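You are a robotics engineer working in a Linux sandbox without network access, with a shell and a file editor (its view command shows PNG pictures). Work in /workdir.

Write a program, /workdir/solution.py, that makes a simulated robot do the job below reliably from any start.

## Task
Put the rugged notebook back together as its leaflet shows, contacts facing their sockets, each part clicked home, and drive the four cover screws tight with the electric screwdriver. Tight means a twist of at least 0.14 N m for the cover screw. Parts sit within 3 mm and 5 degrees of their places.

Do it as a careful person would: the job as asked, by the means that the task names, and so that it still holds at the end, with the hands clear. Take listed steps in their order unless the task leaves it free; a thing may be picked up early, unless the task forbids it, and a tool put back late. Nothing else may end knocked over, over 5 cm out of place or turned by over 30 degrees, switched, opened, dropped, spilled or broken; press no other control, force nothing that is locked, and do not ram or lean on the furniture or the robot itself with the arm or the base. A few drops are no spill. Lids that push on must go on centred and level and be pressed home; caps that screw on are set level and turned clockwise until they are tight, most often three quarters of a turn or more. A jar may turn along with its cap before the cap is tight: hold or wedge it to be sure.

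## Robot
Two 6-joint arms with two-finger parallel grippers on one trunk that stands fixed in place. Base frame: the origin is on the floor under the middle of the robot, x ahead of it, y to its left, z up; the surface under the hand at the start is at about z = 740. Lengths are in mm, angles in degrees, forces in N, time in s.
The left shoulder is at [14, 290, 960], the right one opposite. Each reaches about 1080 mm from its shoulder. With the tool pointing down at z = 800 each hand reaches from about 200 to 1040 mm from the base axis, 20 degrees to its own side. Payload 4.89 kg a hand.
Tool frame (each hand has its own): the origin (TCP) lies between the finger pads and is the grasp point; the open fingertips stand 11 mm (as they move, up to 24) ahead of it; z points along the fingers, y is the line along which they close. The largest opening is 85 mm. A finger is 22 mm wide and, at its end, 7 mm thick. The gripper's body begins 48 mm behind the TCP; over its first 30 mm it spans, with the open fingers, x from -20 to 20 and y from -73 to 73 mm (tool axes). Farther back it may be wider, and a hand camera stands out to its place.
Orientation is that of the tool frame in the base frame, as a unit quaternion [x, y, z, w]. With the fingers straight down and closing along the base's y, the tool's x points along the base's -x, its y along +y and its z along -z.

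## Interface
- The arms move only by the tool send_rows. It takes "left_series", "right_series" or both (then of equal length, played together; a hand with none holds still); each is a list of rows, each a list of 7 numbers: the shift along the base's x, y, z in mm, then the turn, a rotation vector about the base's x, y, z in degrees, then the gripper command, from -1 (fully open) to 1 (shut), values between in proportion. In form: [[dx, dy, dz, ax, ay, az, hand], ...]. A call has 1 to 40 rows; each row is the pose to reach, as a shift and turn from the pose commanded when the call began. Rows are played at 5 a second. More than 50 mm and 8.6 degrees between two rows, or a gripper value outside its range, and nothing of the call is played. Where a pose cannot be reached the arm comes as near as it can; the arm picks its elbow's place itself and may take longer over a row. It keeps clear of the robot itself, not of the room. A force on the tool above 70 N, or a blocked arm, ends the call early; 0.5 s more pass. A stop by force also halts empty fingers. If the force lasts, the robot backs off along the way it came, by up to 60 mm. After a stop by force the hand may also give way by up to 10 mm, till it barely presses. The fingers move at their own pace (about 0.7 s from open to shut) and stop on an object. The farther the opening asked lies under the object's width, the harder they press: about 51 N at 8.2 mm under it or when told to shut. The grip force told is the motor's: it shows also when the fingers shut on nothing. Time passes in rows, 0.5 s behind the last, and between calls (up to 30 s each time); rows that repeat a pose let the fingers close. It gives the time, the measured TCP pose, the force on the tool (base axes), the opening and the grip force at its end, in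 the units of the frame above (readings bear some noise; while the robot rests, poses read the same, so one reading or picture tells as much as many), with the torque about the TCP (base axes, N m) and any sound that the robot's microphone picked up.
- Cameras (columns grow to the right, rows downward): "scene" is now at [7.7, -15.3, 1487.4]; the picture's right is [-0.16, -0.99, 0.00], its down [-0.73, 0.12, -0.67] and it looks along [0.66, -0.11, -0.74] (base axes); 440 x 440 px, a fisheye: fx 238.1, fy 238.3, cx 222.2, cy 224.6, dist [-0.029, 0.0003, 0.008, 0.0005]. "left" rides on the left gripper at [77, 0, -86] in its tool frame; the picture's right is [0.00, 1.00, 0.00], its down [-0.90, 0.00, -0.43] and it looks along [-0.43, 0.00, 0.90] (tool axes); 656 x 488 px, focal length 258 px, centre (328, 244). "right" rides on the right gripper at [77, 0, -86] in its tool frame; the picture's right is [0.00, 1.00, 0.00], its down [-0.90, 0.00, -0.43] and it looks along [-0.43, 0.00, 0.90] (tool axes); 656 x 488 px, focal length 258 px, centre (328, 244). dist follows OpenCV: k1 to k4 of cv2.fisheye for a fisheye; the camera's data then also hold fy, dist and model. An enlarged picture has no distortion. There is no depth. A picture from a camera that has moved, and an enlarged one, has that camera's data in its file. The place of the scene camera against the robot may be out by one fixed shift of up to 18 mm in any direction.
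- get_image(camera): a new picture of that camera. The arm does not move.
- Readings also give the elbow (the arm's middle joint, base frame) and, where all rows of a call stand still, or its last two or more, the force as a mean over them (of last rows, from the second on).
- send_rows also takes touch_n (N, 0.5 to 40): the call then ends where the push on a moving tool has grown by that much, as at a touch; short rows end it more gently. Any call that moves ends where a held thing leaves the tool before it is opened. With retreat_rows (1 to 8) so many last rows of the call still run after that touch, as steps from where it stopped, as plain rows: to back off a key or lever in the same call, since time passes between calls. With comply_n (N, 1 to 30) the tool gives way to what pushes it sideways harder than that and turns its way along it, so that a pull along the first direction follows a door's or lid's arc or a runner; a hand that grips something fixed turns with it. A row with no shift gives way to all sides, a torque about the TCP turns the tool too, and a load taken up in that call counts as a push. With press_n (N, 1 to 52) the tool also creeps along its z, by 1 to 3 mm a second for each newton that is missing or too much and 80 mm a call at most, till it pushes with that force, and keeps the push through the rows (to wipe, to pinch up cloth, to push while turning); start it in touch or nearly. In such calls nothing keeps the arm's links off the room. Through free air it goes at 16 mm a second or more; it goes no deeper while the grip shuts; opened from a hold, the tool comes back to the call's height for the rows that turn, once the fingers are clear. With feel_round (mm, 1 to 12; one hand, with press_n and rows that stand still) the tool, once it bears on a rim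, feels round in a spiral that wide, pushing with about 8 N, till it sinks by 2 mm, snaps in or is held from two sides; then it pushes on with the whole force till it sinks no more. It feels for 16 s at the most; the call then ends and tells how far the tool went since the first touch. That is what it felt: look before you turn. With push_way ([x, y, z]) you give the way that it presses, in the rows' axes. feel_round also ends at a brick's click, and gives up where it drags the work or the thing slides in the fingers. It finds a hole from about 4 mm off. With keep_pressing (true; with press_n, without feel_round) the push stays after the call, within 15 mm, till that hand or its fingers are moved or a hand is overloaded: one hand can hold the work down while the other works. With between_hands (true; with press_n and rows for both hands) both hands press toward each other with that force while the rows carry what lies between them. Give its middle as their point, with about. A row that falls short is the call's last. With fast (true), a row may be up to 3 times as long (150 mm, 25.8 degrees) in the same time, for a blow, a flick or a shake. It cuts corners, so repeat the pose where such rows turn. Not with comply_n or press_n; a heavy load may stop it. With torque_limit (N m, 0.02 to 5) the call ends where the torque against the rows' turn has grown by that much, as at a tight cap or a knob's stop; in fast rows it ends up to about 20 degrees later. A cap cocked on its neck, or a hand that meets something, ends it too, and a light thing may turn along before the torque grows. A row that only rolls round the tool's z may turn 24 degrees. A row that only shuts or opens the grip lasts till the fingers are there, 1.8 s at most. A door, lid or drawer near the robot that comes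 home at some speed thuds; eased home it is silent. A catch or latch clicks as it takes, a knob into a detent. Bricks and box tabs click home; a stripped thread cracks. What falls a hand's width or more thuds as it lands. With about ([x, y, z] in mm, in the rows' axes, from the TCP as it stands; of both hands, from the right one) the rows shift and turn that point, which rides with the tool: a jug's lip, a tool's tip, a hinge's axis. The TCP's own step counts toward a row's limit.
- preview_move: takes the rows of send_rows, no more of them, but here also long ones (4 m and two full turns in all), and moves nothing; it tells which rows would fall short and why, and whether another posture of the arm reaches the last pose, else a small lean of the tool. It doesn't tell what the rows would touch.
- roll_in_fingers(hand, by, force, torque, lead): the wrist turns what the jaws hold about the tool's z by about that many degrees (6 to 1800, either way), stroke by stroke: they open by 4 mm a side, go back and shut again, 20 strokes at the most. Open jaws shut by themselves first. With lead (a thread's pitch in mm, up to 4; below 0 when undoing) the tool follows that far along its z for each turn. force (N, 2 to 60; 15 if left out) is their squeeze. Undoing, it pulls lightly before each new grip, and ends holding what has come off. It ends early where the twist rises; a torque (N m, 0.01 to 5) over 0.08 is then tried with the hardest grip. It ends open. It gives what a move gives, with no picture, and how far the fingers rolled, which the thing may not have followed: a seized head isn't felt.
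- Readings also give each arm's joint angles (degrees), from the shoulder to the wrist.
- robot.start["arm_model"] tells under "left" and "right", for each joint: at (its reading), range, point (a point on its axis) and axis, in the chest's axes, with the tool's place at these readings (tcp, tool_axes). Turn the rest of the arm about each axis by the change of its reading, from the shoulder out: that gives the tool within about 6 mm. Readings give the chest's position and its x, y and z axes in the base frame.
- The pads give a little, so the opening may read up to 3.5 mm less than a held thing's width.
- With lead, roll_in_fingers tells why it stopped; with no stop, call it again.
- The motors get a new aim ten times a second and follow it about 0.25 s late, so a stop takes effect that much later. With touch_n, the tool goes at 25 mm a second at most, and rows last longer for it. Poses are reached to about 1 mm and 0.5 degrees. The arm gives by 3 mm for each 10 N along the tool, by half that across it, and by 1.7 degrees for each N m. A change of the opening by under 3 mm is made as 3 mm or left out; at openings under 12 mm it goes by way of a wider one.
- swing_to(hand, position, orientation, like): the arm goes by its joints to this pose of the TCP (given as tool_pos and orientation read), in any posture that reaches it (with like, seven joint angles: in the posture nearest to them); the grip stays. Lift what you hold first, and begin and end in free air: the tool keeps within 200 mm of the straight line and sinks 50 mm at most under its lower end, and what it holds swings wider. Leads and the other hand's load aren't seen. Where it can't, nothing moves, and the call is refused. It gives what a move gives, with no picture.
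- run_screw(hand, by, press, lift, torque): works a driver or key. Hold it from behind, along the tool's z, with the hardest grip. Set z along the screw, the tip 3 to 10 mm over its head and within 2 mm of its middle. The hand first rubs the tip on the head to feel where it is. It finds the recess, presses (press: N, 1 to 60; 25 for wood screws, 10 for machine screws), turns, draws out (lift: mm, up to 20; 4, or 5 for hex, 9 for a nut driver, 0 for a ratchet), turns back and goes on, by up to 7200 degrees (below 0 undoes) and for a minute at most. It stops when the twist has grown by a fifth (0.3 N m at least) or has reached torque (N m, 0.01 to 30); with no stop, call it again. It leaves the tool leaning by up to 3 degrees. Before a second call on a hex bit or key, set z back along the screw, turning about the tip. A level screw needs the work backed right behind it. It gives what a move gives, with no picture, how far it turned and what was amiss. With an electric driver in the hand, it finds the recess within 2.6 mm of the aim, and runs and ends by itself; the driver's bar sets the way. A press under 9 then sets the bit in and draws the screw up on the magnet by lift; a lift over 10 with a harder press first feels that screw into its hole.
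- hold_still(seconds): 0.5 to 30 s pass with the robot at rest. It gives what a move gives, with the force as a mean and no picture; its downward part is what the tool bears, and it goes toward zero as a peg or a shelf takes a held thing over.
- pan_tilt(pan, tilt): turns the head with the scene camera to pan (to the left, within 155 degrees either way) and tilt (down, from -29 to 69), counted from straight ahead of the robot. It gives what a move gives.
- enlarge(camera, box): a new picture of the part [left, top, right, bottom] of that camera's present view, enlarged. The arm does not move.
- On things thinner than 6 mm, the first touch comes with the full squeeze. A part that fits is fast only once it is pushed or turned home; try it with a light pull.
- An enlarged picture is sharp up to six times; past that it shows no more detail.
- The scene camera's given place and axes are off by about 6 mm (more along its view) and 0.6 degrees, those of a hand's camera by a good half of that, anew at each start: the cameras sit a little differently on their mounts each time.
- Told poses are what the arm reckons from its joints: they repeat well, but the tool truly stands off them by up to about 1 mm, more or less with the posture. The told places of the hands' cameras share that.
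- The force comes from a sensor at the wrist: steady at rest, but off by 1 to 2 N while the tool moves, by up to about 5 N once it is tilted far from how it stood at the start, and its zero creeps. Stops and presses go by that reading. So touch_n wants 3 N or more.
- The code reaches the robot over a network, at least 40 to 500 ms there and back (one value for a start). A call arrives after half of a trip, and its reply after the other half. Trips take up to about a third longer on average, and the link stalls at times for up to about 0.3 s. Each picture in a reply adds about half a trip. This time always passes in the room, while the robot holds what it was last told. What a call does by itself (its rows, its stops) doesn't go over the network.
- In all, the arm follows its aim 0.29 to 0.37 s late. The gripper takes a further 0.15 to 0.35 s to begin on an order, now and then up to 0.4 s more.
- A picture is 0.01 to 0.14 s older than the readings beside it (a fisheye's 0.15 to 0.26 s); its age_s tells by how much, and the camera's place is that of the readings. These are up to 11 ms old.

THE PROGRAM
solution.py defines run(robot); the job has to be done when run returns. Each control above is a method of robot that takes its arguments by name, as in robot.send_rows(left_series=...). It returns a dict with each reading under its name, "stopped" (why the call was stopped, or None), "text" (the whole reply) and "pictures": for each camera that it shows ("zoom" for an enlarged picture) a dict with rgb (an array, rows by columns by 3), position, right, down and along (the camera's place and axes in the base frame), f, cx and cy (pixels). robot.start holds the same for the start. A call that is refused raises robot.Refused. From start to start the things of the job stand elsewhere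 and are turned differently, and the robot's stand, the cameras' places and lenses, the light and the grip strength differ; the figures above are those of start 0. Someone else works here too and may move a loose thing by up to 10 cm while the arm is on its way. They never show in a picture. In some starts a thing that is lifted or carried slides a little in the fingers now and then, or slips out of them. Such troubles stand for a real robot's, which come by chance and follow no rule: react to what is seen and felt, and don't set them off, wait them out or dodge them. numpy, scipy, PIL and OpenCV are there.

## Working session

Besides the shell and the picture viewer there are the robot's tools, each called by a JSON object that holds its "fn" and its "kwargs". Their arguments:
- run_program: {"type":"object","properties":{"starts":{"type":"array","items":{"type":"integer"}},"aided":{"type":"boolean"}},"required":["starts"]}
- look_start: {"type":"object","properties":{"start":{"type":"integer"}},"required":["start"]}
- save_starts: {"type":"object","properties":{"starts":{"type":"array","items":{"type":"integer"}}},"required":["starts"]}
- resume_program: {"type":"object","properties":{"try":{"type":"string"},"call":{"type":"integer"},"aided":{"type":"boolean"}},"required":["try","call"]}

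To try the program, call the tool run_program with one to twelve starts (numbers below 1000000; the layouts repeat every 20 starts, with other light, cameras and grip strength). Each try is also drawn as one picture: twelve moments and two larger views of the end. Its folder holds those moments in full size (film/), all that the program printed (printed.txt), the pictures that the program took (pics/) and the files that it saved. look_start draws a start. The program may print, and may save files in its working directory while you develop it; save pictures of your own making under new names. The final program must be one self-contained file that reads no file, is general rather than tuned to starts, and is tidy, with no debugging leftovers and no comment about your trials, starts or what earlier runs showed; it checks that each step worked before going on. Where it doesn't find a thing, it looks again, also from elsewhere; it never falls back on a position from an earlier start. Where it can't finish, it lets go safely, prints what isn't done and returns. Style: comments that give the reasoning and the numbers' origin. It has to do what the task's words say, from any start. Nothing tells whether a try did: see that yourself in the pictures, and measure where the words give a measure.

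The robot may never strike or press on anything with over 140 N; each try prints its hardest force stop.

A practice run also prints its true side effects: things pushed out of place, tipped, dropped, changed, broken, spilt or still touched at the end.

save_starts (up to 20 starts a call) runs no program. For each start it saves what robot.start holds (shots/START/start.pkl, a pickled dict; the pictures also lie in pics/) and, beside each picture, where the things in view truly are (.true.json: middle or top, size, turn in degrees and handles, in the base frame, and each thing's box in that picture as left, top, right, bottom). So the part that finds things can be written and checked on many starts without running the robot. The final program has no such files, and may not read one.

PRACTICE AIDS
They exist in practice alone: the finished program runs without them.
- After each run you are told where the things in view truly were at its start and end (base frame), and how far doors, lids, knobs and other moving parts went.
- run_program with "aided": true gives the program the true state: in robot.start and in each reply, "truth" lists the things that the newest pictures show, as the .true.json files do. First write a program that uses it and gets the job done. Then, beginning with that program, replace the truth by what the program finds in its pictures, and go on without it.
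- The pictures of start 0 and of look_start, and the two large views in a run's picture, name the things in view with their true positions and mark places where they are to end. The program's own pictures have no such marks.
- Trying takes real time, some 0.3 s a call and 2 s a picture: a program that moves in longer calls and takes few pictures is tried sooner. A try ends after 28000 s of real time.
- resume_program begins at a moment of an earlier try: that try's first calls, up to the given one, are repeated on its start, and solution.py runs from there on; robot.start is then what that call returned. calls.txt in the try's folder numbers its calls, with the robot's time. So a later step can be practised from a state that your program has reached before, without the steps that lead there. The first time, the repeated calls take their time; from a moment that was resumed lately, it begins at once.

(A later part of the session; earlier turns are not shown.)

```bash
cd /workdir; cat dev/src/a_geom.py dev/src/c_models.py; cat dev/tail.py dev/build.py dev/lg.sh dev/st.py
```

```text
import itertools

import cv2
import numpy as np
from scipy.optimize import least_squares
from scipy.spatial.transform import Rotation

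# ----------------------------------------------------------------------------------------------
# Rigid poses, as 4 x 4 matrices (mm, degrees)
# ----------------------------------------------------------------------------------------------

inv = np.linalg.inv
norm = np.linalg.norm


def pose(position=(0, 0, 0), turn=(0, 0, 0)):
    """The pose at `position`, turned by the rotation vector `turn`."""
    result = np.eye(4)
    result[:3, :3] = cv2.Rodrigues(np.radians(np.asarray(turn, float)))[0]
    result[:3, 3] = position
    return result


def shift(x=0.0, y=0.0, z=0.0):
    return pose((x, y, z))


def spin(degrees):
    return pose(turn=(0, 0, degrees))


def moved_to(frame, position):
    result = frame.copy()
    result[:3, 3] = position
    return result


def apply(frame, points):
    return np.asarray(points, float) @ frame[:3, :3].T + frame[:3, 3]


def rotation_vector(frame):
    return Rotation.from_matrix(frame[:3, :3]).as_rotvec(degrees=True)


def lean_and_yaw(frame):
    """Splits a turn into a yaw about the vertical and then a lean about a level axis."""
    up = frame[:3, 2]
    axis = np.cross((0, 0, 1), up)
    lean = axis / max(norm(axis), 1e-9) * np.degrees(np.arctan2(norm(axis), up[2]))
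    level = pose(turn=-lean) @ frame
    return lean, np.degrees(np.arctan2(level[1, 0], level[0, 0]))


def tilt_of(frame):
    return norm(lean_and_yaw(frame)[0])


def yaw_of(frame):
    return lean_and_yaw(frame)[1]


def wrap(degrees, period=360.0):
    return (degrees + period / 2) % period - period / 2


def unit(vector):
    return vector / np.maximum(norm(vector, axis=-1, keepdims=True), 1e-9)


# ----------------------------------------------------------------------------------------------
# The things of the job. Sizes are in mm, measured in close pictures. Each thing's frame has its
# origin in the middle of its underside and, once it is fitted, the same axes as the notebook's.
# ----------------------------------------------------------------------------------------------

TABLE = 740.0    # the height of the table top, from the task

# The notebook lies belly up. Its origin is on the table under the middle of the bay, with y
# toward the optical drive's slot.
DECK = 40.0      # its belly, and the top of the fitted cover
DECK_LOW, DECK_HIGH = (-120, -105), (120, 235)    # its corners
HOLES = [(-98, 83), (98, 83), (98, -83), (-98, -83)]    # the brass nuts that take the screws; the last two are at its rim
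NUT_HEIGHT = 37.3
NUT = np.vstack([disc(0, 0, 0, 3.8, YELLOW), disc(0, 0, 0, 1.9, DARK, 12)])
DECK_EDGES = np.vstack([
    rectangle(13.7, 46.1, 122.8, 158.1, 40.4, LIGHT),             # the barcode sticker
    rectangle(-48.1, -13.9, 139.8, 200.3, 40.4, LIGHT),           # the job note
    rectangle(-108.5, 108.5, -93.5, 93.5, 39.3, DARK, 10)])       # the rim of the bay
NOTEBOOK_EDGES = np.vstack([DECK_EDGES] + [disc(x, y, NUT_HEIGHT, 3.8, YELLOW) for x, y in HOLES])

MEMORY_EDGES = np.vstack([
    rectangle(-33.9, 33.9, -15, 15, 2, GREEN)[23:],               # the board, but for its row of contacts
    line((-31.8, -12.2, 2), (31.8, -12.2, 2), YELLOW, (0, 1, 0)),  # the contacts' inner end
    rectangle(-22.1, 22.1, -5.6, 7.6, 3.5, LIGHT, 2)])            # the label
DISK_EDGES = np.vstack([
    rectangle(-34.2, 34.2, -49.2, 49.2, 7, EITHER, 6),            # the bright metal case
    rectangle(-29.1, 29.1, -35.9, 44.2, 7, LIGHT),                # the label, set back from the plug
    rectangle(1.4, 13.5, 17.4, 38.6, 7, DARK, 2),                 # its logo and barcode, which tell its ends apart
    rectangle(-22, -12, -27, -6.5, 7, DARK),
    block(-1.85, 1.85, -13.6, 13.6, 7, 18.6, BLUE, 2)])           # the tab
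BATTERY_EDGES = np.vstack([
    block(-26.9, 26.9, -64.9, 64.9, 0.4, 16.3, DARK, 4),
    rectangle(-27.2, -20.9, 27.9, 50.1, 17.1, YELLOW, 1.5)])      # the contact patch
DRIVE_EDGES = np.vstack([
    rectangle(24.5, 51.4, -49.5, 21.5, 12.3, YELLOW),             # the laser warning
    rectangle(-51.7, -31.6, -32.7, 33.4, 12.3, EITHER, 4),        # the white label
    line((-64, -65.2, 12.3), (64, -65.2, 12.3), EITHER, (0, -1, 0), 6),
    line((-64, -65, 12.3), (-64, 60, 12.3), EITHER, (-1, 0, 0), 6),
    line((64, -65, 12.3), (64, 60, 12.3), EITHER, (1, 0, 0), 6),
    line((-64, 73, 22.3), (64, 73, 22.3), DARK, (0, 1, 0), 4, FAR_SIDE),    # the black bezel
    line((-64, 73, 0.3), (64, 73, 0.3), DARK, (0, 1, 0), 4, NEAR_SIDE),
    line((-64, 63, 22.3), (64, 63, 22.3), DARK, (0, -1, 0), 4, FAR_SIDE),
    line((-64, 63, 12.3), (64, 63, 12.3), DARK, (0, -1, 0), 4, NEAR_SIDE)])
BEZEL_EDGES = line((-64, 72.5, 22.3), (64, 72.5, 22.3), DARK, (0, 1, 0), 4)    # all that shows of the fitted drive
COVER_EDGES = np.vstack([
    rectangle(-108.1, 108.1, -93.1, 93.1, 3, EITHER, 8),
    rectangle(40.05, 62.45, 40, 70.4, 3, LIGHT, 2),               # the test sticker
    rectangle(-42, -20, -74.8, -21.9, 3, DARK),                   # the two vents
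    rectangle(-70, -48, -74.8, -21.9, 3, DARK)] + [disc(x, y, 3, 3.1, EITHER, 8) for x, y in HOLES])
CLOSED_NOTEBOOK_EDGES = np.vstack([DECK_EDGES, placed(COVER_EDGES, shift(z=DECK - 3))])
COVER_HOLE = disc(0, 0, 0, 3.1, DARK)

STAND_HEIGHT = 10.0
STAND_EDGES = np.vstack([rectangle(-15, 15, -61, 61, STAND_HEIGHT, BLUE), rectangle(-15, 15, -61, 61, 0, BLUE, 3, NEAR_SIDE)])
STAND_HOLES = [(0, y, 4) for y in (45, 15, -15, -45)]    # where the screws' tips rest
# A screw's origin is its tip. It is 16 long with a head of 9 by 4, which shows as a grey disc on the stand's blue.
SCREW_LENGTH = 16.0
SCREW_ON_BLUE = disc(0, 0, 15.5, 4.45, YELLOW, 24)
SCREW_HEAD = np.vstack([disc(0, 0, 0, 3.65, LIGHT, 24), disc(0, 0, 0, 2.95, DARK, 24),    # the ring round its recess
                        disc(0, 0, -0.9, 4.45, EITHER, 24)])
SCREW_SOLIDS = [np.vstack([disc(0, 0, z, radius, EITHER)[:, :3] for z, radius in rings])
                for rings in ([(0, 1.4), (1, 2), (12, 2)], [(12, 4.5), (15, 4.5), (16, 3.7)])]    # shank and head
# A fallen screw may stay on its flat tip or its head. Mostly it lies, on its tip and its head's rim, 76.6 degrees over.
LYING = shift(13, 0, 1.6) @ pose(turn=(0, -76.6, 0))    # the head is then over the origin and the tip along x
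SCREW_POSTURES = [np.eye(4), pose((0, 0, SCREW_LENGTH), (180, 0, 0))] + [spin(yaw) @ LYING for yaw in range(0, 360, 10)]
# It is then taken with the fingertips just off the ground, its head 6 mm from the pads' edge so that the tip stands out.
LYING_GRIP = inv(LYING) @ shift(-5, 0, 24.6)

# The driver's origin is the white cross on the end of its handle, with the bit 220 below it.
DRIVER_LENGTH = 220.0
CROSS_ARM = np.vstack([line((1.2, 1.2, 0), (5.1, 1.2, 0), LIGHT, (0, 1, 0), 1.1),
                       line((1.2, -1.2, 0), (5.1, -1.2, 0), LIGHT, (0, -1, 0), 1.1),
                       line((5.1, -1.2, 0), (5.1, 1.2, 0), LIGHT, (1, 0, 0), 1.1)])
DRIVER_EDGES = np.vstack([placed(CROSS_ARM, spin(turn)) for turn in (0, 90, 180, 270)]
                         + [rounded_block((-21, -21, -107.4), (21, 21, 0), 6.25, BLUE, 4)])
BLOCK_HEIGHT, BLOCK_DEPTH = 70.0, 64.0    # the wooden block that it stands in, and how deep
BLOCK_HOLE = disc(0, 0, 0, 4.4, DARK)
BLOCK_EDGES = np.vstack([block(-35, 35, -52.5, 52.5, 0, BLOCK_HEIGHT, YELLOW, 8), placed(BLOCK_HOLE, shift(z=BLOCK_HEIGHT))])


class Thing:
    """`rest` is the height of its origin as it is laid out, `grain` the mm to a pixel that a search for it needs."""

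    def __init__(self, name, edges, rest, grain, outline=None):
        self.name, self.edges, self.rest, self.grain = name, edges, rest, grain
        self.outline = edges if outline is None else outline    # the edges to search with, all near one level
        self.radius = norm(edges[:, :2], axis=1).max()
        self.pose = None    # where it was last seen


class Piece(Thing):
    """A thing to be picked up. `grip` is the hand's pose in its frame, `width` what lies between the
    pads and `opening` what the fingers have room to open to."""

    def __init__(self, name, edges, rest, grain, grip, width, opening, outline=None):
        super().__init__(name, edges, rest, grain, outline)
        self.grip, self.width, self.opening = grip, width, opening


class Part(Piece):
    """A part of the notebook; `seat` is its place in the notebook's frame."""

    def __init__(self, name, edges, rest, grain, grip, width, opening, seat):
        super().__init__(name, edges, rest, grain, grip, width, opening)
        self.seat = pose(seat)


def parts_in_order():
    """The leaflet's steps. The grips leave the fingertips just clear of whatever lies under the pads."""
    return [Part("memory module", MEMORY_EDGES, TABLE + 14, 1.5, shift(z=19.7), 30, 44, (-52, 56.7, 24)),
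            Part("hard disk", DISK_EDGES, TABLE, 1.5, shift(z=33) @ spin(90), 4.2, 20, (-50, -30.3, 17)),
            Part("battery", BATTERY_EDGES, TABLE, 2, shift(z=25) @ spin(90), 54, 68, (55.8, 0, 17)),
            Part("optical drive", DRIVE_EDGES, TABLE + 19.3, 2, shift(0, 68, 37.9), 9.9, 22, (0.3, 172.5, 19.8)),
            Part("base cover", COVER_EDGES, TABLE, 2.5, shift(z=28.5), 12.9, 28, (0, 0, 37))]


def cover_screw():
    """Gripped with the fingertips 1 mm over the stand and the head between the pads' ends."""
    return Piece("screw", SCREW_ON_BLUE, TABLE + 4, 0.5, shift(z=31.2), 8.7, 20)


def screwdriver():
    """Gripped high enough for the hand's camera to see the cross under the palm."""
    top_face = DRIVER_EDGES[(DRIVER_EDGES[:, 2] > -7) & (np.abs(DRIVER_EDGES[:, 5]) < 0.5)]
    return Piece("screwdriver", DRIVER_EDGES, TABLE + BLOCK_HEIGHT - BLOCK_DEPTH + DRIVER_LENGTH, 1.5,
                 shift(z=-26), 42.2, 70, top_face)


# ---------------- development logging (not part of the final program) ----------------
import sys, pickle, time, traceback, os, copy
cv2.setNumThreads(1)
_L = open('log.txt', 'a', buffering=1)
def LOG(*a): print(*a, file=_L)
def _x(T): return ' '.join(f'{v:.1f}' for v in np.r_[T[:3, 3], lean_and_yaw(T)[0][:2], yaw_of(T)])
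OFF = {}
class _Proxy:
    def __init__(s, r): s.r = r; s.start = r.start; s.Refused = r.Refused; s.n = 0; s.t = 0; s.truth = {}
    def __getattr__(s, name):
        def f(**kw):
            r = getattr(s.r, name)(**kw); s.n += 1; s.t = r.get('t', s.t)
            for t in r.get('truth') or []:
                if 'size' in t and t['name'] != 'cover screw': s.truth[t['name']] = t
            if name in ('enlarge', 'get_image'):
                T = [f"{t['name'].split()[-1]}{[int(c) for c in t['centre']]}y{t.get('yaw'):.0f}t{t.get('tilt'):.0f}" for t in r.get('truth') or [] if 'size' in t and t['name'].split()[-1] in ('module','disk','pack','drive','cover','screw','screwdriver')]
                LOG(f'#{s.n} t{s.t:.0f}', name, kw.get('camera'), kw.get('box'), *(T if kw.get('camera') != 'scene' else [])); return r
            h = kw.get('hand') or ('left' if 'left_series' in kw else 'right')
            rows = kw.get(h + '_series'); opt = {k: v for k, v in kw.items() if not k.endswith('series') and k != 'hand'}
            T = pose(r[h + '_tool_pos'] + OFF.get(h, np.zeros(3))); T[:3, :3] = Rotation.from_quat(r[h + '_orientation']).as_matrix()
            extra = [l[:200] for l in r['text'].split('\n') if not l.startswith(('left_', 'right_', 'chest', 'head', 't:', 'stopped', 'truth', 'stops so far')) and 'joints allow' not in l]
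            LOG(f'#{s.n} t{s.t:.0f}', h[0], name if not rows else f'r{len(rows)}', opt or '', '[' + _x(T @ TOOL_TO_HAND) + ']', 'F', r[h + '_wrist_force'], 'w', r[h + '_width'], (r['stopped'] or '')[:70 + 200 * ('limit' in (r['stopped'] or ''))], extra or '')
            return r
        return f
def _show(v):
    if isinstance(v, np.ndarray): return '[' + _x(v) + ']' if v.shape == (4, 4) else str(np.round(v, 1)) if v.size < 8 else ''
    if isinstance(v, Fit): return f'Fit({_x(v.pose)} s{v.score:.2f} v{v.seen:.2f})'
    if isinstance(v, Thing): return v.name + ('' if v.pose is None else '@' + _x(v.pose))
    if isinstance(v, Arm): return v.side
    if isinstance(v, (tuple, list)): return '(' + ','.join(_show(x) for x in v) + ')'
    return str(v) if isinstance(v, (int, float, str, bool, type(None))) else ''
def _wrap(owner, name):
    g = owner[name] if isinstance(owner, dict) else getattr(owner, name)
    def f(*a, **k):
        t0 = time.process_time(); r = g(*a, **k)
        if sys._getframe(1).f_code.co_name != 'seen_in_survey' or r.merit > .45: LOG('   ', name, *[_show(x) for x in a if isinstance(x, (Thing, Arm))], '->', _show(r), f'{time.process_time() - t0:.1f}s')
        return r
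    if isinstance(owner, dict): owner[name] = f
    else: setattr(owner, name, f)
for _n in ('search', 'settle_pose'): _wrap(globals(), _n)
for _n in DEV_WRAP: _wrap(Job, _n)
_sg = Arm.see_grip
def _see_grip(a):
    g = a.grip; r = _sg(a); LOG('    true_grip', a.side, a.load.name, '->', _show(a.grip), f's{r:.2f} d', _x(inv(a.grip) @ g)); return r
Arm.see_grip = _see_grip
def print(*a, _p=print, **k):
    _p(*a, **k)
    if not k: _p('!!!!!', *a, file=_L)
_fit = fit
def fit(*a, **k):
    r = _fit(*a, **k); c = sys._getframe(1).f_code.co_name
    if c not in ('search', 'settle_pose', '<genexpr>', '<listcomp>', 'see_grip'): LOG('      fit', c, _show(r), 'd', _x(inv(a[2]) @ r.pose))
    return r
_steps = Job.steps
def _state(job):
    return dict(mounts=[a.mount for a in job.arms], offsets=[a.offset for a in job.arms], things={k: v.pose for k, v in vars(job).items() if isinstance(v, Thing)}, parts=[p.pose for p in job.parts],
                plain={k: v for k, v in vars(job).items() if not isinstance(v, Thing) and k not in ('robot', 'arms', 'parts', 'get_bearings', 'undisturbed')}, opening=[a.opening for a in job.arms], aim=[a.aim for a in job.arms])
def _dev_steps(job):
    first = 0
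    if RESUME:
        st = pickle.load(open(RESUME, 'rb')); first = st['k']; job.robot.n = st['n']
        for a, m, o, aim, f in zip(job.arms, st['mounts'], st['opening'], st['aim'], st['offsets']): a.correct(m, f); a.opening, a.aim = o, aim; OFF[a.side] = a.offset
        for k, v in st['things'].items(): getattr(job, k).pose = v
        for p, v in zip(job.parts, st['parts']): p.pose = v
        vars(job).update(st['plain'])
        if first > 5: job.notebook.edges = job.notebook.outline = CLOSED_NOTEBOOK_EDGES
    for k, (words, step, args) in enumerate(_steps(job)):
        if k < first or k >= STOP: continue
        def f(*a, k=k, words=words, step=step):
            LOG('=====', k, words, 'call', job.robot.n); st = _state(job)
            pickle.dump(dict(st, k=k, n=job.robot.n), open(f'state{job.robot.n}.pkl', 'wb'))
            step(*a)
            OFF.update({a.side: a.offset for a in job.arms})
            if k == 0: LOG('offsets', *[np.round(a.offset, 1) for a in job.arms], 'mounts', *[np.round(np.r_[a.mount[:3, 3], rotation_vector(a.mount)], 2) for a in job.arms], 'N', _x(job.notebook.pose))
        if k == 0: job.get_bearings = f
        yield words, f, args
Job.steps = _dev_steps
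_run = run
def run(robot):
    p = _Proxy(robot)
    try: _run(p)
    except Exception: LOG(traceback.format_exc()); print(traceback.format_exc()[-600:])
    LOG('END t', p.t, 'cpu', time.process_time())
import glob,sys
src=''.join(open(f).read() for f in sorted(glob.glob('/workdir/dev/src/*.py')))
a=dict(x.split('=',1) for x in sys.argv[1:] if '=' in x)
if 'final' not in sys.argv:
    src+=f"\nRESUME={a.get('resume')!r}\nSTOP={a.get('stop',99)}\nDEV_WRAP=[n for n in ('choose','see_notebook','screw_in_hole','seen_in_survey','calibrate','locate','head_near','find_fallen_screw','roomiest','topple','move_into_the_open') if hasattr(Job,n)]\n"+open('/workdir/dev/tail.py').read()
    if 'extra' in a: src+=open(a['extra']).read()
open('/workdir/solution.py','w').write(src); compile(src,'solution.py','exec'); print(src.count('\n'),'lines')
#!/bin/bash
# lg.sh run from to : compact log between call numbers
awk -v a=$2 -v b=$3 '/^#/{n=substr($1,2)+0} n>=a&&n<=b' /workdir/runs/$1/log.txt | python3 -W ignore -c "
import sys,re
prev=''
for l in sys.stdin:
    l=l.rstrip()
    if re.match(r'\s+(search|settle_pose|locate|fit take_screw|choose)',l): continue
    if ' enlarge ' in l:
        t=' '.join(x for x in re.findall(r'\w+\[[^\]]*\]y-?\d+t\d+',l) if re.match('${4:-screw}\[',x) and not x.endswith('780]'+x.split(']')[1]))
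        l=' '.join(l.split()[:4])+' '+t.replace(', ',',')
        if prev.split()[2:3]==['enlarge'] and prev.split()[4:]==l.split()[4:]: continue
    prev=l
    l=re.sub(r' F \[(-?[01]\.\d, ){2}-?[01]\.\d\]','',l).replace('-0.0','0').replace('0.0 ','0 ').replace('stopped in row','STOP').replace(' (right hand)','').replace(' (left hand)','')
    print(re.sub(r' t\d+','',l,1)[:${5:-150}])
"
import sys,glob,re
for d in sorted(glob.glob(f'/workdir/runs/{sys.argv[1]}_start*'),key=lambda d:int(d.split('start')[1])):
    try: L=open(d+'/log.txt').read().split('\n')
    except: continue
    step=0; ev=[]; sn=[]
    for l in L:
        if l.startswith('====='): step=int(l.split()[1])
        if l.startswith('#'): n=l.split()[0]
        if l.startswith('!!!!!') and 'back together' not in l: ev.append(f'{step}{n}:'+l.split(': ',1)[-1][:60])
        m=re.search(r'true_grip .* s([\d.]+) d (.*)',l)
        if m:
            v=[float(x) for x in m.group(2).split()]
            if max(map(abs,v[:3]))>2.5 or max(map(abs,v[3:]))>2.2 or float(m.group(1))<.65: ev.append(f'{step}{n}:grip s{m.group(1)} {v}')
        if 'feel_round' in l: ev.append(f'{step}{n}:feel_round z{l.split("[")[1].split()[2]}')
        if 'its limit' in l: ev.append(f'{step}{n}:LIMIT')
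        if 'see_notebook' in l and '-> None' in l: ev.append(f'{step}{n}:nb moved')
        if 'Traceback' in l: ev.append('CRASH')
        if 'snap' in l: sn.append((re.search(r"_n': ([\d.]+)",l) or [0,'?'])[1])
    print(d.split('start')[1],[l for l in L if l.startswith('END')][0][:9] if any(l.startswith('END') for l in L) else 'running','/'.join(sn),' | '.join(ev))
```

```bash
cd /workdir; cat dev/src/b_vision.py
```

```text
# ----------------------------------------------------------------------------------------------
# Seeing: every thing is a set of edges, found coarsely in a view from above and then fitted
# ----------------------------------------------------------------------------------------------

# An edge is told by the colour difference across it (weights of red, green and blue), which
# holds up under any light far better than the colours themselves.
LIGHT, DARK, EITHER, YELLOW, BLUE, GREEN = range(6)
TONES = np.array([[1 / 3, 1 / 3, 1 / 3], [-1 / 3, -1 / 3, -1 / 3], [1 / 3, 1 / 3, 1 / 3],
                  [0.5, 0.5, -1], [-0.75, -0.25, 1], [-1, 1, 0]], np.float32)
BLACK_LEVEL = 25.0    # added to the brightness that a step is divided by, so that grain in shadows counts little
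FAINTEST = 0.06       # the least relative step that counts as an edge


# When an edge shows, as bounds on the cosine between its outward direction and the way to the camera.
# A block's outline is its top edge on the far side and its foot on the near side; a round wall's
# outline is where the view grazes it.
ALWAYS, FAR_SIDE, NEAR_SIDE, GRAZED = (-2, 2), (-2, 0), (0, 2), (-0.13, 0.13)


def line(start, end, tone, outward, pitch=3.0, shows=ALWAYS):
    """Edge points as rows: place, direction along the edge, direction out of the patch, tone, when it shows."""
    start, end = np.asarray(start, float), np.asarray(end, float)
    count = max(2, int(round(norm(end - start) / pitch)))
    share = (np.arange(count)[:, None] + 0.5) / count
    rest = np.concatenate([unit(end - start), outward, [tone], shows])
    return np.hstack([start + share * (end - start), np.tile(rest, (count, 1))])


def rectangle(x0, x1, y0, y1, z, tone, pitch=3.0, shows=ALWAYS):
    return np.vstack([line((x0, y0, z), (x1, y0, z), tone, (0, -1, 0), pitch, shows),
                      line((x0, y1, z), (x1, y1, z), tone, (0, 1, 0), pitch, shows),
                      line((x0, y0, z), (x0, y1, z), tone, (-1, 0, 0), pitch, shows),
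                      line((x1, y0, z), (x1, y1, z), tone, (1, 0, 0), pitch, shows)])


def block(x0, x1, y0, y1, foot, top, tone, pitch=3.0):
    return np.vstack([rectangle(x0, x1, y0, y1, top, tone, pitch, FAR_SIDE),
                      rectangle(x0, x1, y0, y1, foot, tone, pitch, NEAR_SIDE)])


def disc(x, y, z, radius, tone, count=16, shows=ALWAYS):
    angle = np.arange(count) * 2 * np.pi / count
    out = np.column_stack([np.cos(angle), np.sin(angle), np.zeros(count)])
    return np.hstack([(x, y, z) + radius * out, np.cross((0, 0, 1), out), out, np.tile([tone, *shows], (count, 1))])


def rod(start, end, radius, tone, pitch, first=(1, 0, 0), second=(0, 1, 0), angles=range(0, 360, 15)):
    """The outline of a round wall about a line, over the angles from the direction `first` toward `second`."""
    outs = [np.cos(a) * np.array(first) + np.sin(a) * np.array(second) for a in np.radians(angles)]
    return np.vstack([line(start + radius * out, end + radius * out, tone, out, pitch, GRAZED) for out in outs])


def rounded_block(low, high, radius, tone, pitch):
    """The outline of a block with opposite corners `low` and `high` whose twelve edges are rounded."""
    middle, half, axes = np.add(low, high) / 2, np.subtract(high, low) / 2 - radius, np.eye(3)
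    parts = []
    for k in range(3):
        for first, second in itertools.product((axes[k - 1], -axes[k - 1]), (axes[k - 2], -axes[k - 2])):
            centre, along = middle + (first + second) * half, axes[k] * half
            parts.append(rod(centre - along, centre + along, radius, tone, pitch, first, second, range(0, 91, 15)))
    return np.vstack(parts)


def placed(edges, frame):
    turn = frame[:3, :3].T
    return np.hstack([apply(frame, edges[:, :3]), edges[:, 3:6] @ turn, edges[:, 6:9] @ turn, edges[:, 9:]])


def showing(edges, eye):
    """Which of the edge points show from the place `eye`."""
    sight = eye - edges[:, :3]
    sight -= edges[:, 3:6] * np.sum(sight * edges[:, 3:6], axis=1, keepdims=True)
    cosine = np.sum(edges[:, 6:9] * unit(sight), axis=1)
    return (cosine >= edges[:, 10]) & (cosine <= edges[:, 11])


class View:
    """A picture with its camera's pose; `mount` corrects the told pose in the camera's frame, `offset` in the base's."""

    def __init__(self, picture, mount=np.eye(4), offset=(0, 0, 0)):
        self.image = cv2.GaussianBlur(np.asarray(picture["rgb"], np.float32), (0, 0), 0.7)
        axes = np.array([picture["right"], picture["down"], picture["along"]], float).T
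        self.told = pose(np.add(picture["position"], offset))
        self.told[:3, :3] = Rotation.from_matrix(axes).as_matrix()
        self.camera = self.told @ mount
        self.focal = picture["f"]
        self.centre = np.array([picture["cx"], picture["cy"]]) - 0.5    # pixel centres count from 0

    def pixels(self, local):
        return self.centre + self.focal * local[..., :2] / np.maximum(local[..., 2:], 1.0)

    def project(self, points):
        return self.pixels(apply(inv(self.camera), points))

    def inside(self, pixels, margin=3):
        height, width = self.image.shape[:2]
        return np.all((pixels >= margin) & (pixels <= (width - 1 - margin, height - 1 - margin)), axis=-1)

    def sample(self, pixels):
        pixels = pixels.astype(np.float32)
        return cv2.remap(self.image, pixels[..., 0], pixels[..., 1], cv2.INTER_LINEAR,
                         borderMode=cv2.BORDER_REPLICATE)

    def on_level(self, pixels, z):
        """Where the rays through these pixels meet the level plane at height z."""
        pixels = np.asarray(pixels, float)
        rays = np.concatenate([(pixels - self.centre) / self.focal, np.ones(pixels.shape[:-1] + (1,))], -1)
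        rays = rays @ self.camera[:3, :3].T
        return self.camera[:3, 3] + rays * (z - self.camera[2, 3]) / np.minimum(rays[..., 2:], -1e-3)

    def from_above(self, middle, half, z, grain):
        """The square round `middle` on the level z, redrawn with rows along x and columns along y."""
        steps = np.arange(-round(half / grain), round(half / grain) + 1) * grain
        x, y = np.meshgrid(middle[0] + steps, middle[1] + steps, indexing="ij")
        pixels = self.project(np.dstack([x, y, np.full(x.shape, z)]))
        size = grain * self.focal / norm(self.camera[:3, 3] - (middle[0], middle[1], z))
        smooth = cv2.GaussianBlur(self.image, (0, 0), max(0.3, 0.4 * size))    # against aliasing
        drawn = cv2.remap(smooth, *np.moveaxis(pixels.astype(np.float32), -1, 0), cv2.INTER_LINEAR,
                          borderMode=cv2.BORDER_REPLICATE)
        return drawn, self.inside(pixels), np.dstack([x, y])


def candidates(view, edges, middle, half, z, grain, yaws, keep=6):
    """The level poses, on the height z and within `half` of `middle`, whose edges best meet the picture's."""
    level = np.median(edges[:, 2])
    eye = view.camera[:3, 3] - (middle[0], middle[1], z)
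    pad = int(np.ceil((norm(edges[:, :2], axis=1).max() + np.ptp(edges[:, 2])) / grain)) + 1
    drawn, seen, ground = view.from_above(middle, half + pad * grain, z + level, grain)
    brightness = cv2.blur(drawn.mean(2), (5, 5)) + BLACK_LEVEL
    directions, answers = 24, {}
    for tone in set(edges[:, 9].astype(int)):
        channel = drawn @ TONES[tone]
        fall = -np.dstack([cv2.Sobel(channel, cv2.CV_32F, 0, 1), cv2.Sobel(channel, cv2.CV_32F, 1, 0)]) / 4
        steepness = norm(fall, axis=2) / brightness
        strength, fall = seen * steepness / (steepness + 2 * FAINTEST), unit(fall)
        for k in range(directions):
            angle = 2 * np.pi * k / directions
            match = fall @ np.float32([np.cos(angle), np.sin(angle)])
            match = np.abs(match) if tone == EITHER else np.maximum(match, 0)
            answers[tone, k] = cv2.GaussianBlur(np.float32(strength * match ** 4), (3, 3), 0)
    size = drawn.shape[0] - 2 * pad
    found = []
    for yaw in yaws:
        turned = placed(edges, spin(yaw))
        turned = turned[showing(turned, eye)]
        turned = turned[np.linspace(0, len(turned) - 1, min(len(turned), 140)).astype(int)]
        # Points above or below the drawn level appear shifted along the line of sight.
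        flat = eye[:2] + (turned[:, :2] - eye[:2]) * (eye[2] - level) / (eye[2] - turned[:, 2:3])
        cells = np.clip(np.round(flat / grain).astype(int) + pad, 0, 2 * pad)
        ways = np.round(np.arctan2(turned[:, 7], turned[:, 6]) / (2 * np.pi) * directions).astype(int) % directions
        total = np.zeros((size, size), np.float32)
        for (row, column), way, tone in zip(cells, ways, turned[:, 9].astype(int)):
            total += answers[tone, way][row:row + size, column:column + size]
        for _ in range(min(keep, 4)):
            _, best, _, (column, row) = cv2.minMaxLoc(total)
            found.append((best / len(turned), *ground[row + pad, column + pad], yaw))
            cv2.circle(total, (column, row), 4, 0, -1)
    chosen = []
    for _, x, y, yaw in sorted(found, reverse=True):
        if all(np.hypot(x - a, y - b) > 4 * grain or abs(wrap(yaw - c)) > 20 for a, b, c in chosen):
            chosen.append((x, y, yaw))
            if len(chosen) == keep:
                break
    return [pose((x, y, z), (0, 0, yaw)) for x, y, yaw in chosen]


def nearest_edges(view, local, reach):
    """For edge points given in the camera's frame: where the picture's edge is, within `reach` mm.

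    Returns its pixel, the direction across it, the mm that a pixel spans there, whether the point
    is in the picture and whether an edge was met.
    """
    at = view.pixels(local[:, :3])
    along = unit(view.pixels(local[:, :3] + local[:, 3:6]) - at)
    across = along[:, ::-1] * (1, -1)
    across *= np.sign(np.sum(across * (view.pixels(local[:, :3] + local[:, 6:9]) - at), axis=1))[:, None]
    scale = np.maximum(local[:, 2], 1.0) / view.focal
    span = np.maximum(reach / scale, 2.0)    # never less than two pixels
    half = int(min(np.ceil(np.median(span)), 40)) + 2
    offsets = np.arange(-half, half + 1)
    ladder = at[:, None] + offsets[None, :, None] * across[:, None]
    profile = sum(view.sample(ladder + side * along[:, None]) for side in (-1.2, 0, 1.2)) / 3
    tones = local[:, 9].astype(int)
    channel = np.einsum("nkc,nc->nk", profile, TONES[tones])
    fall = channel[:, :-2] - channel[:, 2:]
    fall[tones == EITHER] = np.abs(fall[tones == EITHER])
    strength = fall / (cv2.blur(profile.mean(2), (7, 1))[:, 1:-1] + BLACK_LEVEL)
    before, peak, after = fall[:, :-2], fall[:, 1:-1], fall[:, 2:]
    strength, offsets = np.maximum(strength[:, 1:-1], 0), offsets[2:-2]
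    merit = np.where((peak >= before) & (peak > after) & (strength > FAINTEST),
                     strength / (strength + 0.3) * np.exp(-(offsets / span[:, None]) ** 2), 0)
    rows, best = np.arange(len(at)), merit.argmax(1)
    before, peak, after = before[rows, best], peak[rows, best], after[rows, best]
    offset = offsets[best] + 0.5 * (before - after) / np.minimum(before - 2 * peak + after, -1e-6)
    visible = view.inside(at) & (local[:, 2] > 20) & showing(local, np.zeros(3))
    met = visible & (merit[rows, best] > 0)
    return at + np.where(met, offset, 0)[:, None] * across, across, scale, visible, met


class Fit:
    """A fitted pose. `score` is the share of the edge points in view that lie on an edge, `seen` the share in view."""

    def __init__(self, frame, score, seen):
        self.pose, self.position, self.score, self.seen = frame, frame[:3, 3], score, seen
        self.merit = score * min(1.0, seen / 0.7)    # a scrap at the picture's border proves little


def fit(views, edges, guess, slack, reach=3.0):
    """Fits the edges to the pictures, starting from the pose `guess` and looking `reach` mm to either side.

    `slack` is how far the guess may be expected to be off: x, y, z in mm and three turns in
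    degrees, in the thing's own frame.
    """
    slack, change = np.asarray(slack, float), np.zeros(6)
    to_cameras = [inv(view.camera) @ guess for view in views]

    def misses(values):
        points = apply(pose(values[:3], values[3:]), edges[:, :3])
        return np.concatenate([np.sum((view.pixels(apply(frame, points)) - at) * across, axis=1) * scale
                               for view, frame, (at, across, scale, _, _) in zip(views, to_cameras, found)])

    for stage in np.geomspace(reach, 0.5, 4 + 2 * int(reach > 2) + 2 * int(reach > 5)):
        local = [placed(edges, frame @ pose(change[:3], change[3:])) for frame in to_cameras]
        found = [nearest_edges(view, points, stage) for view, points in zip(views, local)]
        scale, visible, met = (np.concatenate([each[k] for each in found]) for k in (2, 3, 4))
        miss = misses(change)
        slope = np.column_stack([(misses(change + 0.01 * step) - miss) / 0.01 for step in np.eye(6)])
        step = np.zeros(6)
        for width in (1.0, 0.7, 0.5, 0.4):
            weight = met / (1 + ((miss + slope @ step) / np.maximum(width * stage, 0.6 * scale)) ** 2) ** 2
            # Neighbouring points share their errors, so a picture counts as 30 points good to 0.2 mm.
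            weight *= 30 * len(views) / max(met.sum(), 30) / max(0.2, 0.2 * stage) ** 2
            step = -np.linalg.solve(slope.T @ (slope * weight[:, None]) + np.diag(slack ** -2),
                                    slope.T @ (weight * miss) + change / slack ** 2)
        change += step
    on_edge = met & (np.abs(misses(change)) < np.maximum(0.45, 0.8 * scale))
    turned_to_camera = sum(showing(points, np.zeros(3)).sum() for points in local)
    return Fit(guess @ pose(change[:3], change[3:]), on_edge.sum() / max(visible.sum(), 1),
               visible.sum() / max(turned_to_camera, 1))


FOUND, SURE = 0.6, 0.8    # a true fit has 0.8 to 1 of its edges met, a chance one about a half
LEVEL = (4, 4, 0.5, 0.2, 0.2, 4)    # the slack of a thing that lies flat on a known height
AFLOAT = (4, 4, 8, 0.5, 0.5, 4)     # of such a thing to a camera that is not yet calibrated
ASKEW = (6, 6, 10, 10, 10, 6)       # of one that may lean on something
HELD = (2, 1, 4, 1.5, 4, 1)         # in the hand's frame: a held thing slides and swings in the plane of the pads
SPOT = (1.5, 1.5, 0.2, 0.01, 0.01, 0.01)    # of a small round mark on a known height


def best(fits):
    return max(fits, key=lambda found: found.merit)


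def square(middle, half, z):
    return [(middle[0] + x, middle[1] + y, z) for x in (-half, half) for y in (-half, half)]


def search(view, thing, middle, half, z, slack=LEVEL, yaws=(-180, 180)):
    """The best fit of a thing that lies flat on the height z, within `half` of `middle`."""
    step = np.degrees(1.6 * thing.grain / thing.radius)    # a turn that moves its rim by under two pixels
    guesses = candidates(view, thing.outline, middle, half, z, thing.grain, np.arange(*yaws, step), 4)
    found = best(fit([view], thing.edges, guess, slack, 2 * thing.grain) for guess in guesses)
    if np.ptp(yaws) < 360:
        return found
    # The outlines look the same end for end, so the other way round always gets a hearing.
    return best([found, fit([view], thing.edges, found.pose @ spin(180), slack, 2 * thing.grain)])


def settle_pose(views, thing, guess):
    """The fit near `guess`; flat on its height unless it fits clearly better leaning."""
    flat = fit(views, thing.edges, guess, LEVEL)
    if not isinstance(thing, Part):
        return flat
    leans = [(0, 0)] + [(x, y) for x in (-9, 0, 9) for y in (-9, 0, 9) if (x or y) and flat.merit < SURE]
    askew = best(fit(views, thing.edges, guess @ pose(turn=(*lean, 0)), ASKEW, 5) for lean in leans)
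    return askew if askew.merit > flat.merit + 0.08 else flat


def changes(before, after, middle, half, z, known):
    """Small patches that differ between two pictures from one pose, other than at the `known` points.

    Returns how plain each one is and its pixel in the later picture.
    """
    grain, near = 0.6, np.ones((5, 5))    # the pose repeats to two pixels of this size
    (old, seen, _), (new, also_seen, ground) = (view.from_above(middle, half + 15, z, grain) for view in (before, after))
    old, new = np.log(old + BLACK_LEVEL), np.log(new + BLACK_LEVEL)
    new -= cv2.GaussianBlur(new - old, (0, 0), 15 / grain)    # the light and the exposure drift
    change = np.maximum(new - cv2.dilate(old, near), cv2.erode(old, near) - new).max(2).clip(0, 0.2) * seen * also_seen
    for point in after.on_level(after.project(known), z):
        change[norm(ground - point[:2], axis=2) < 10] = 0
    patches = cv2.GaussianBlur(change, (0, 0), 3 / grain) - cv2.GaussianBlur(change, (0, 0), 9 / grain)
    patches[np.abs(ground - middle[:2]).max(2) > half] = 0
    peaks = (patches == cv2.dilate(patches, np.ones((41, 41)))) & (patches > 0.04)    # a screw has about 0.1
    return [(plain, after.project((*point, z))) for plain, point in zip(patches[peaks], ground[peaks])]


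def match_silhouette(view, solids, postures, middle, half):
    """Finds a small thing of bare metal, whose outline melts into a grey top while its facets and threads stand out.

    It is made of convex `solids` and has one of the `postures` on the level of `middle`. Returns by how
    much it is richer in detail than the 4 mm round it (0 to 1), and its pose.
    """
    grain, border = 0.15, 20
    drawn, seen, ground = view.from_above(middle, half + border, middle[2], grain)
    grey = np.log(drawn.mean(2) + BLACK_LEVEL)
    detail = cv2.GaussianBlur(np.abs(grey - cv2.GaussianBlur(grey, (0, 0), 0.8 / grain)), (0, 0), 0.4 / grain)
    detail = np.float32(seen * detail / (detail + 3 * np.median(detail) + 1e-6))
    eye, centre, found = view.camera[:3, 3] - middle, round(border / grain), []
    for posture in postures:
        inside = np.zeros((2 * centre + 1,) * 2, np.float32)
        for points in (apply(posture, solid) for solid in solids):
            flat = eye[:2] + (points[:, :2] - eye[:2]) * eye[2] / (eye[2] - points[:, 2:])
            cv2.fillConvexPoly(inside, cv2.convexHull(np.int32(flat[:, ::-1] / grain + centre + 0.5)), 1)
        ring = np.abs(cv2.distanceTransform(np.uint8(1 - inside), cv2.DIST_L2, 3) * grain - 2.5) < 1.5
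        pattern = np.float32(inside - ring * inside.sum() / ring.sum())
        _, score, _, (column, row) = cv2.minMaxLoc(cv2.matchTemplate(detail, pattern, cv2.TM_CCORR))
        # Weighed so that a posture which explains more of the detail wins over one that fits a part of it.
        found.append((score * grain / np.sqrt(90 * inside.sum()),
                      pose((*ground[row + centre, column + centre], middle[2])) @ posture))
    return max(found, key=lambda each: each[0])
```

```bash
cd /workdir; ls runs/039_start26; cat runs/039_start26/printed.txt | tail -20; grep -n "run_screw" runs/039_start26/log.txt | cut -c1-420; echo; dev/lg.sh 039_start3 228 242 screw 330; echo; dev/lg.sh 039_start15 120 134 drive 330
```

```text
calls.txt
film
film.png
log.txt
pics
printed.txt
solution.py
state0.pkl
state121.pkl
state153.pkl
state176.pkl
state199.pkl
state218.pkl
state237.pkl
state254.pkl
state37.pkl
state62.pkl
state71.pkl
state98.pkl
Trouble in fitting the hard disk: the hard disk no longer lies where it was seen.
The notebook is back together.
458:#267 t504 r run_screw {'by': 7200, 'press': 12, 'lift': 4} [540.7 46.9 975.3 0.6 -0.1 2.1] F [0.3, 0.5, -5.5] w 42.0 the twist has grown ['heard: click', 'turned: 0.0']
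464:#272 t538 r run_screw {'by': 7200, 'press': 12, 'lift': 4} [737.4 47.6 975.3 0.5 -0.1 1.4] F [0.5, 0.5, -5.1] w 42.0 the twist has grown ['heard: click', 'turned: 0.0']
470:#277 t569 r run_screw {'by': 7200, 'press': 12, 'lift': 4} [736.3 -120.2 975.3 0.9 -0.6 1.1] F [-0.1, -0.6, -4.5] w 42.0 the twist has grown ['heard: click', 'turned: 0.0']
476:#282 t601 r run_screw {'by': 7200, 'press': 12, 'lift': 4} [539.0 -117.6 975.3 0.1 -1.0 1.7] F [0.9, 0.4, -4.8] w 42.0 the twist has grown ['heard: click', 'turned: 0.0']

#228 r r2  [699.7 -294.4 790.1 -0.1 0.2 0.2] w 20.1
#229 r r10 {'touch_n': 4.0} [700.7 -294.6 774.7 -0.1 0.2 0.2] w 20.1
#230 r r4  [700.7 -294.6 774.8 -0.1 -0.2 -0.2] w 8.7
#231 r r3  [700.7 -294.8 790.2 -0.1 -0.1 -0.2] w 8.7
#232 r r2  [700.7 -294.6 831.2 -0.1 -0.2 -0.2] w 8.7
#233 r r6  [589.4 -217.7 831.6 -0.1 -0.1 -0.2] w 8.7
#234 enlarge right screw[716,-270,752]y-124t0 screw[587,-218,809]y-124t2
      fit set_screw Fit(588.9 -217.5 780 0 0 -0.2 s1.00 v1.00) d 0.5 0.2 0 0 0 0.0
#235 r r2  [589.7 -217.8 816.6 -0.2 -0.5 -0.6] w 8.7
#236 r r19 {'touch_n': 3} [589.4 -218.1 803.5 -0.2 -0.5 -0.5] w 8.7 STOP 17: the force on the tool passed its limit at 70 N (the readings are from after the stop); the commanded pose is now the measured one
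#237 r r4  [589.4 -218.1 803.5 -0.2 -0.5 -0.5] w 20.5
#238 r r2  [589.8 -217.8 848.4 -0.2 -0.5 -0.5] w 20.5
#239 enlarge right screw[716,-270,752]y-124t0
    head_near -> Fit(588.7 -217.9 788.0 0 0 0 s0.89 v1.00) 0.0s
    screw_in_hole right ->  0.0s
===== 9 setting screw 4 in its hole call 239
#240 r r5  [705.2 -307.3 885.8 0 0.1 -0.1] w 85.1
#241 enlarge right screw[716,-270,752]y-124t0

#120 l r1  [540.5 176.5 831.3 0.6 -0.1 -0.1] w 22.0
#121 l r1  [540.4 176.3 832.4 0.6 0 -0.1] w 22.0
#122 l r2  [534.9 208.8 832.2 0.1 0 -0.1] w 0.0
#123 l r4  [534.9 208.8 832.2 0.1 0 -0.1] w 0.0
#124 l r3  [535.0 208.6 788.6 0.2 0 -0.1] w 0.0
#125 r r10  [538.7 -183.3 831.9 -0.5 0.3 -0.3] w 0.0
#126 r r2  [539.4 -183.8 823.5 -0.2 0.2 -0.3] w 0.0
#127 r r2  [539.4 -183.9 809.6 -0.2 0.1 -0.3] w 0.0
#128 r r9 {'touch_n': 4.0} [539.9 -183.4 803.9 0.2 0.3 -0.5] F [-1.3, 1.6, 3.1] w 3.6 STOP 8: the force on the tool passed its limit at 70 N (the readings are from after the stop); the commanded pose is now the measured one
#129 r r8 {'press_n': 35, 'keep_pressing': True} [539.9 -183.6 803.7 -0.2 0.1 -0.5] F [-7.6, -2.4, 34.2] w 0.0
#130 l r2  [534.5 208.9 789.2 0.1 -0.1 -0.1] w 0.0
#131 l r17 {'touch_n': 10} [535.5 173.3 788.8 0.5 -0.1 0] w 0 STOP 17: the force on the tool changed by as muc
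#132 l r8 {'press_n': 25, 'push_way': [002621762792600605, -0.9999965631740237, 0]} [535.4 172.9 789.0 1.0 -0.1 0.2] F [0.0, 25.3, 3.2] w 0.0
#133 l r8 {'press_n': 38, 'push_way': [002621762792600605, -0.9999965631740237, 0]} [535.3 172.0 789.0 1.4 -0.1 0.3] F [-0.3, 37.6, 4.1] w 0  ['heard: snap']
#134 l r2  [535.4 205.1 788.1 0.3 -0.1 0] w 0.0
```

View /workdir/runs/039_start26/film.png

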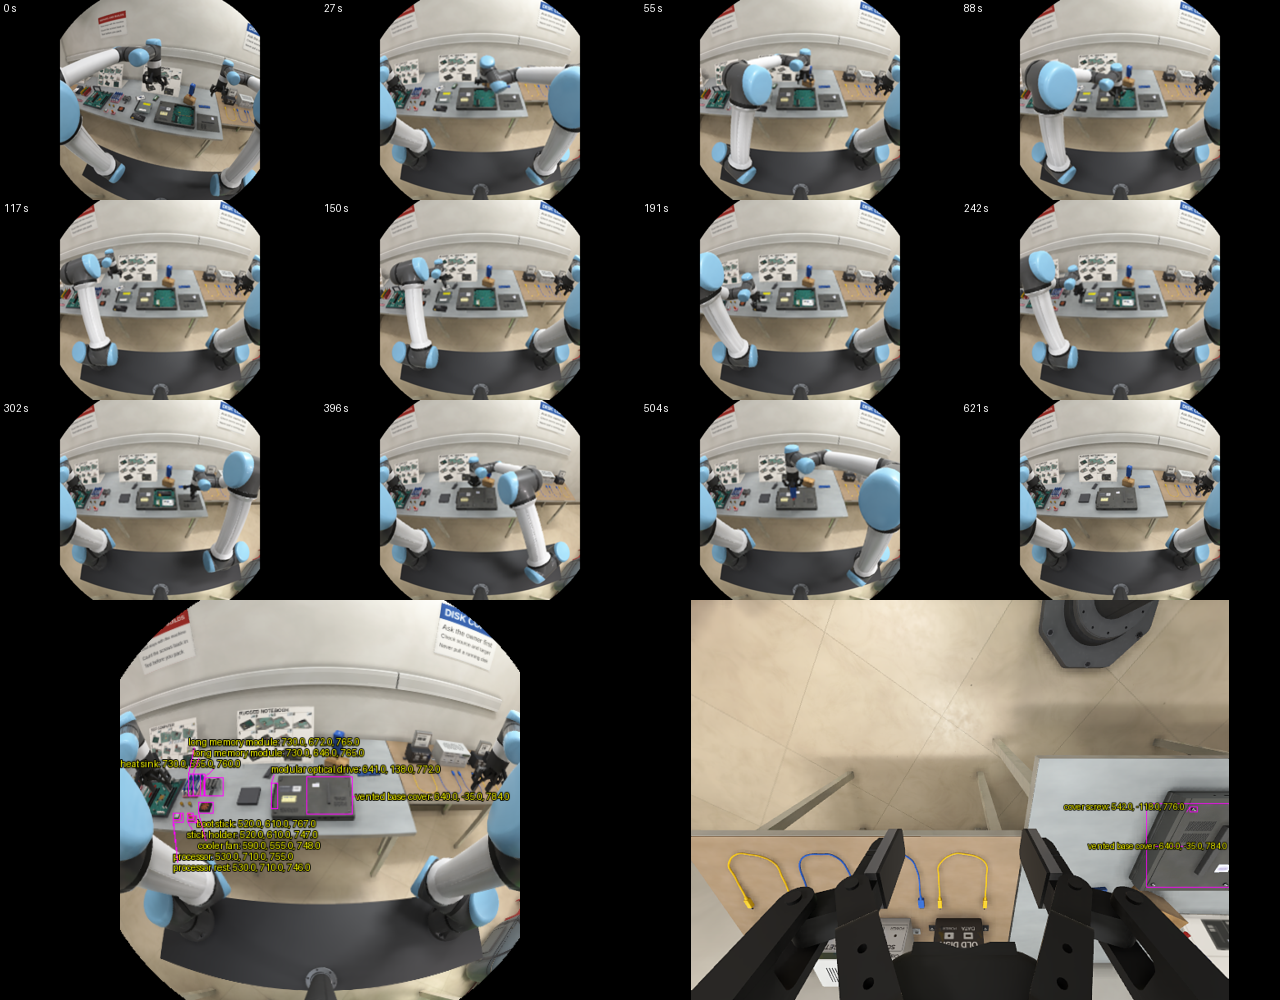

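```bash
cd /workdir; dev/lg.sh 039_start26 262 300 screw 260; grep -n "run_screw" runs/039_start2[0-7]/log.txt | sed 's/.*start//; s/{.*}//' | cut -c1-120 | awk '{print $1,$2,$7}' | tr '\n' ';'
```

```text
#262 enlarge right 
    true_grip right screwdriver -> [0.3 -0.6 -26.3 0.2 -0.2 0.6] s0.94 d 0 0.6 0.1 -0.1 0.1 -0.3
#263 r r21  [837.9 -82.0 1019.6 0.4 -0.4 -25.9] F [0.0, 0.1, -2.5] w 42.0
#264 r r13  [541.8 46.9 1016.7 0.5 -0.2 0.5] F [0.7, 0.1, -2.8] w 42.0
#265 enlarge right 
    true_grip right screwdriver -> [0 -0.9 -26.3 0.2 -0.2 0.7] s0.93 d 0.3 0.3 -0.1 0 0.1 -0.1
#266 r r4  [541.9 47.1 987.2 0.5 -0.1 0.3] F [-0.3, 0.0, -2.0] w 42.0
#267 r run_screw {'by': 7200, 'press': 12, 'lift': 4} [540.7 46.9 975.3 0.6 -0.1 2.1] F [0.3, 0.5, -5.5] w 42.0 the twist has grown ['heard: click', 'turned: 0.0']
#268 r r2  [540.8 47.1 1021.2 0.6 -0.2 1.8] F [0.4, -0.1, -2.0] w 42.0
#269 r r8  [737.3 46.9 1016.4 0.5 -0.2 -0.1] F [-0.1, 0.1, -2.0] w 42.0
#270 enlarge right screw[542,48,776]y-82t0
    true_grip right screwdriver -> [-0.4 -0.8 -26.2 0.3 -0.3 0.5] s0.93 d 0.4 -0.1 -0.1 -0.1 0.1 0.3
#271 r r4  [737.5 47.0 988.2 0.5 -0.2 -0.1] F [0.5, -0.1, -2.6] w 42.0
#272 r run_screw {'by': 7200, 'press': 12, 'lift': 4} [737.4 47.6 975.3 0.5 -0.1 1.4] F [0.5, 0.5, -5.1] w 42.0 the twist has grown ['heard: click', 'turned: 0.0']
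#273 r r2  [737.2 48.1 1021.8 0.5 -0.1 1.3] F [0.9, -0.1, -3.3] w 42.0
#274 r r7  [738.3 -118.2 1015.9 0.1 -0.1 -0.1] F [-0.1, 0.7, -2.9] w 42.0
#275 enlarge right screw[738,48,776]y-84t0 screw[542,48,776]y-82t0
    true_grip right screwdriver -> [0.5 -0.5 -25.9 0.2 -0.4 0.2] s0.93 d -0.9 -0.2 -0.3 0.1 0.1 0.3
#276 r r4  [737.7 -119.0 987.4 0.1 -0.5 -0.1] F [0.7, 0.2, -2.3] w 42.0
#277 r run_screw {'by': 7200, 'press': 12, 'lift': 4} [736.3 -120.2 975.3 0.9 -0.6 1.1] F [-0.1, -0.6, -4.5] w 42.0 the twist has grown ['heard: click', 'turned: 0.0']
#278 r r2  [735.8 -120.2 1021.0 0.9 -0.6 1.1] F [0.8, 1.0, -2.3] w 42.0
#279 r r8  [542.1 -118.5 1016.8 0.1 -0.5 -0.1] w 42.0
#280 enlarge right screw[738,-118,776]y-85t0 screw[738,48,776]y-84t0 screw[542,48,776]y-82t0
    true_grip right screwdriver -> [-0.6 -0.6 -26.2 0.2 -0.6 -0.1] s0.93 d 1.1 0.1 0.2 -0.1 0.2 0.3
#281 r r4  [541.6 -118.1 987.9 0.1 -0.5 -0.1] w 42.0
#282 r run_screw {'by': 7200, 'press': 12, 'lift': 4} [539.0 -117.6 975.3 0.1 -1.0 1.7] F [0.9, 0.4, -4.8] w 42.0 the twist has grown ['heard: click', 'turned: 0.0']
#283 r r2  [538.8 -117.4 1021.2 0.1 -1.0 1.6] F [0.5, 0.1, -2.6] w 42.0
#284 r r10  [777.1 -171.3 1020.1 0 -0.5 0.1] F [0.5, -0.1, -2.4] w 42.0
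#285 enlarge right screw[542,-118,776]y-82t0 screw[738,-118,776]y-85t0 screw[738,48,776]y-84t0 screw[542,48,776]y-82t0
      fit put_driver_back Fit(837.5 -81.7 809.4 -0.1 -0.2 -27.2 s0.50 v1.00) d -0.6 -0.6 0 0 0 0.0
#286 r r7  [836.6 -81.9 1018.7 0.1 -0.6 -26.6] F [0.1, 0.1, -2.6] w 42.0
#287 enlarge right screw[542,-118,776]y-82t0 screw[738,-118,776]y-85t0 screw[738,48,776]y-84t0 screw[542,48,776]y-82t0
    true_grip right screwdriver -> [-0.8 0 -26.4 0.2 -0.6 -0.2] s0.94 d 0.3 -0.7 0.2 0 0 0.1
#288 r r2  [836.9 -81.4 1019.3 0 -0.7 -26.6] F [0.0, -0.2, -2.5] w 42.0
#289 r r21 {'touch_n': 6} [837.4 -81.4 940.2 0 -0.6 -27.1] w 42.0
#290 r r4  [837.5 -81.7 939.0 0 -0.6 -27.1] w 70.0
#291 r r2  [836.3 -81.6 998.4 0 -0.5 -27.1] w 70.0
#292 r r15  [429.8 -560.4 1050.1 0.1 -0.1 0.1] w 70.0
!!!!! The notebook is back together.
END t 621.3 cpu 29.173980665
20/log.txt:421:#254 t440 974.9;20/log.txt:427:#259 t468 975.0;20/log.txt:433:#264 t501 974.9;20/log.txt:439:#269 t534 975.0;21/log.txt:506:#285 t534 975.6;21/log.txt:512:#290 t563 975.6;21/log.txt:518:#295 t593 975.8;21/log.txt:524:#300 t625 975.5;22/log.txt:426:#256 t459 974.5;22/log.txt:432:#261 t491 974.6;22/log.txt:438:#266 t521 974.7;22/log.txt:444:#271 t552 974.8;24/log.txt:449:#268 t514 974.8;24/log.txt:455:#273 t543 974.7;24/log.txt:461:#278 t575 974.5;24/log.txt:467:#283 t607 975.0;25/log.txt:469:#284 t491 975.5;25/log.txt:475:#289 t518 975.4;25/log.txt:482:#295 t548 975.3;25/log.txt:488:#300 t580 975.3;26/log.txt:458:#267 t504 975.3;26/log.txt:464:#272 t538 975.3;26/log.txt:470:#277 t569 975.3;26/log.txt:476:#282 t601 975.3;27/log.txt:447:#266 t562 975.5;27/log.txt:453:#271 t593 975.4;27/log.txt:459:#276 t628 975.3;27/log.txt:465:#281 t665 975.4;
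```

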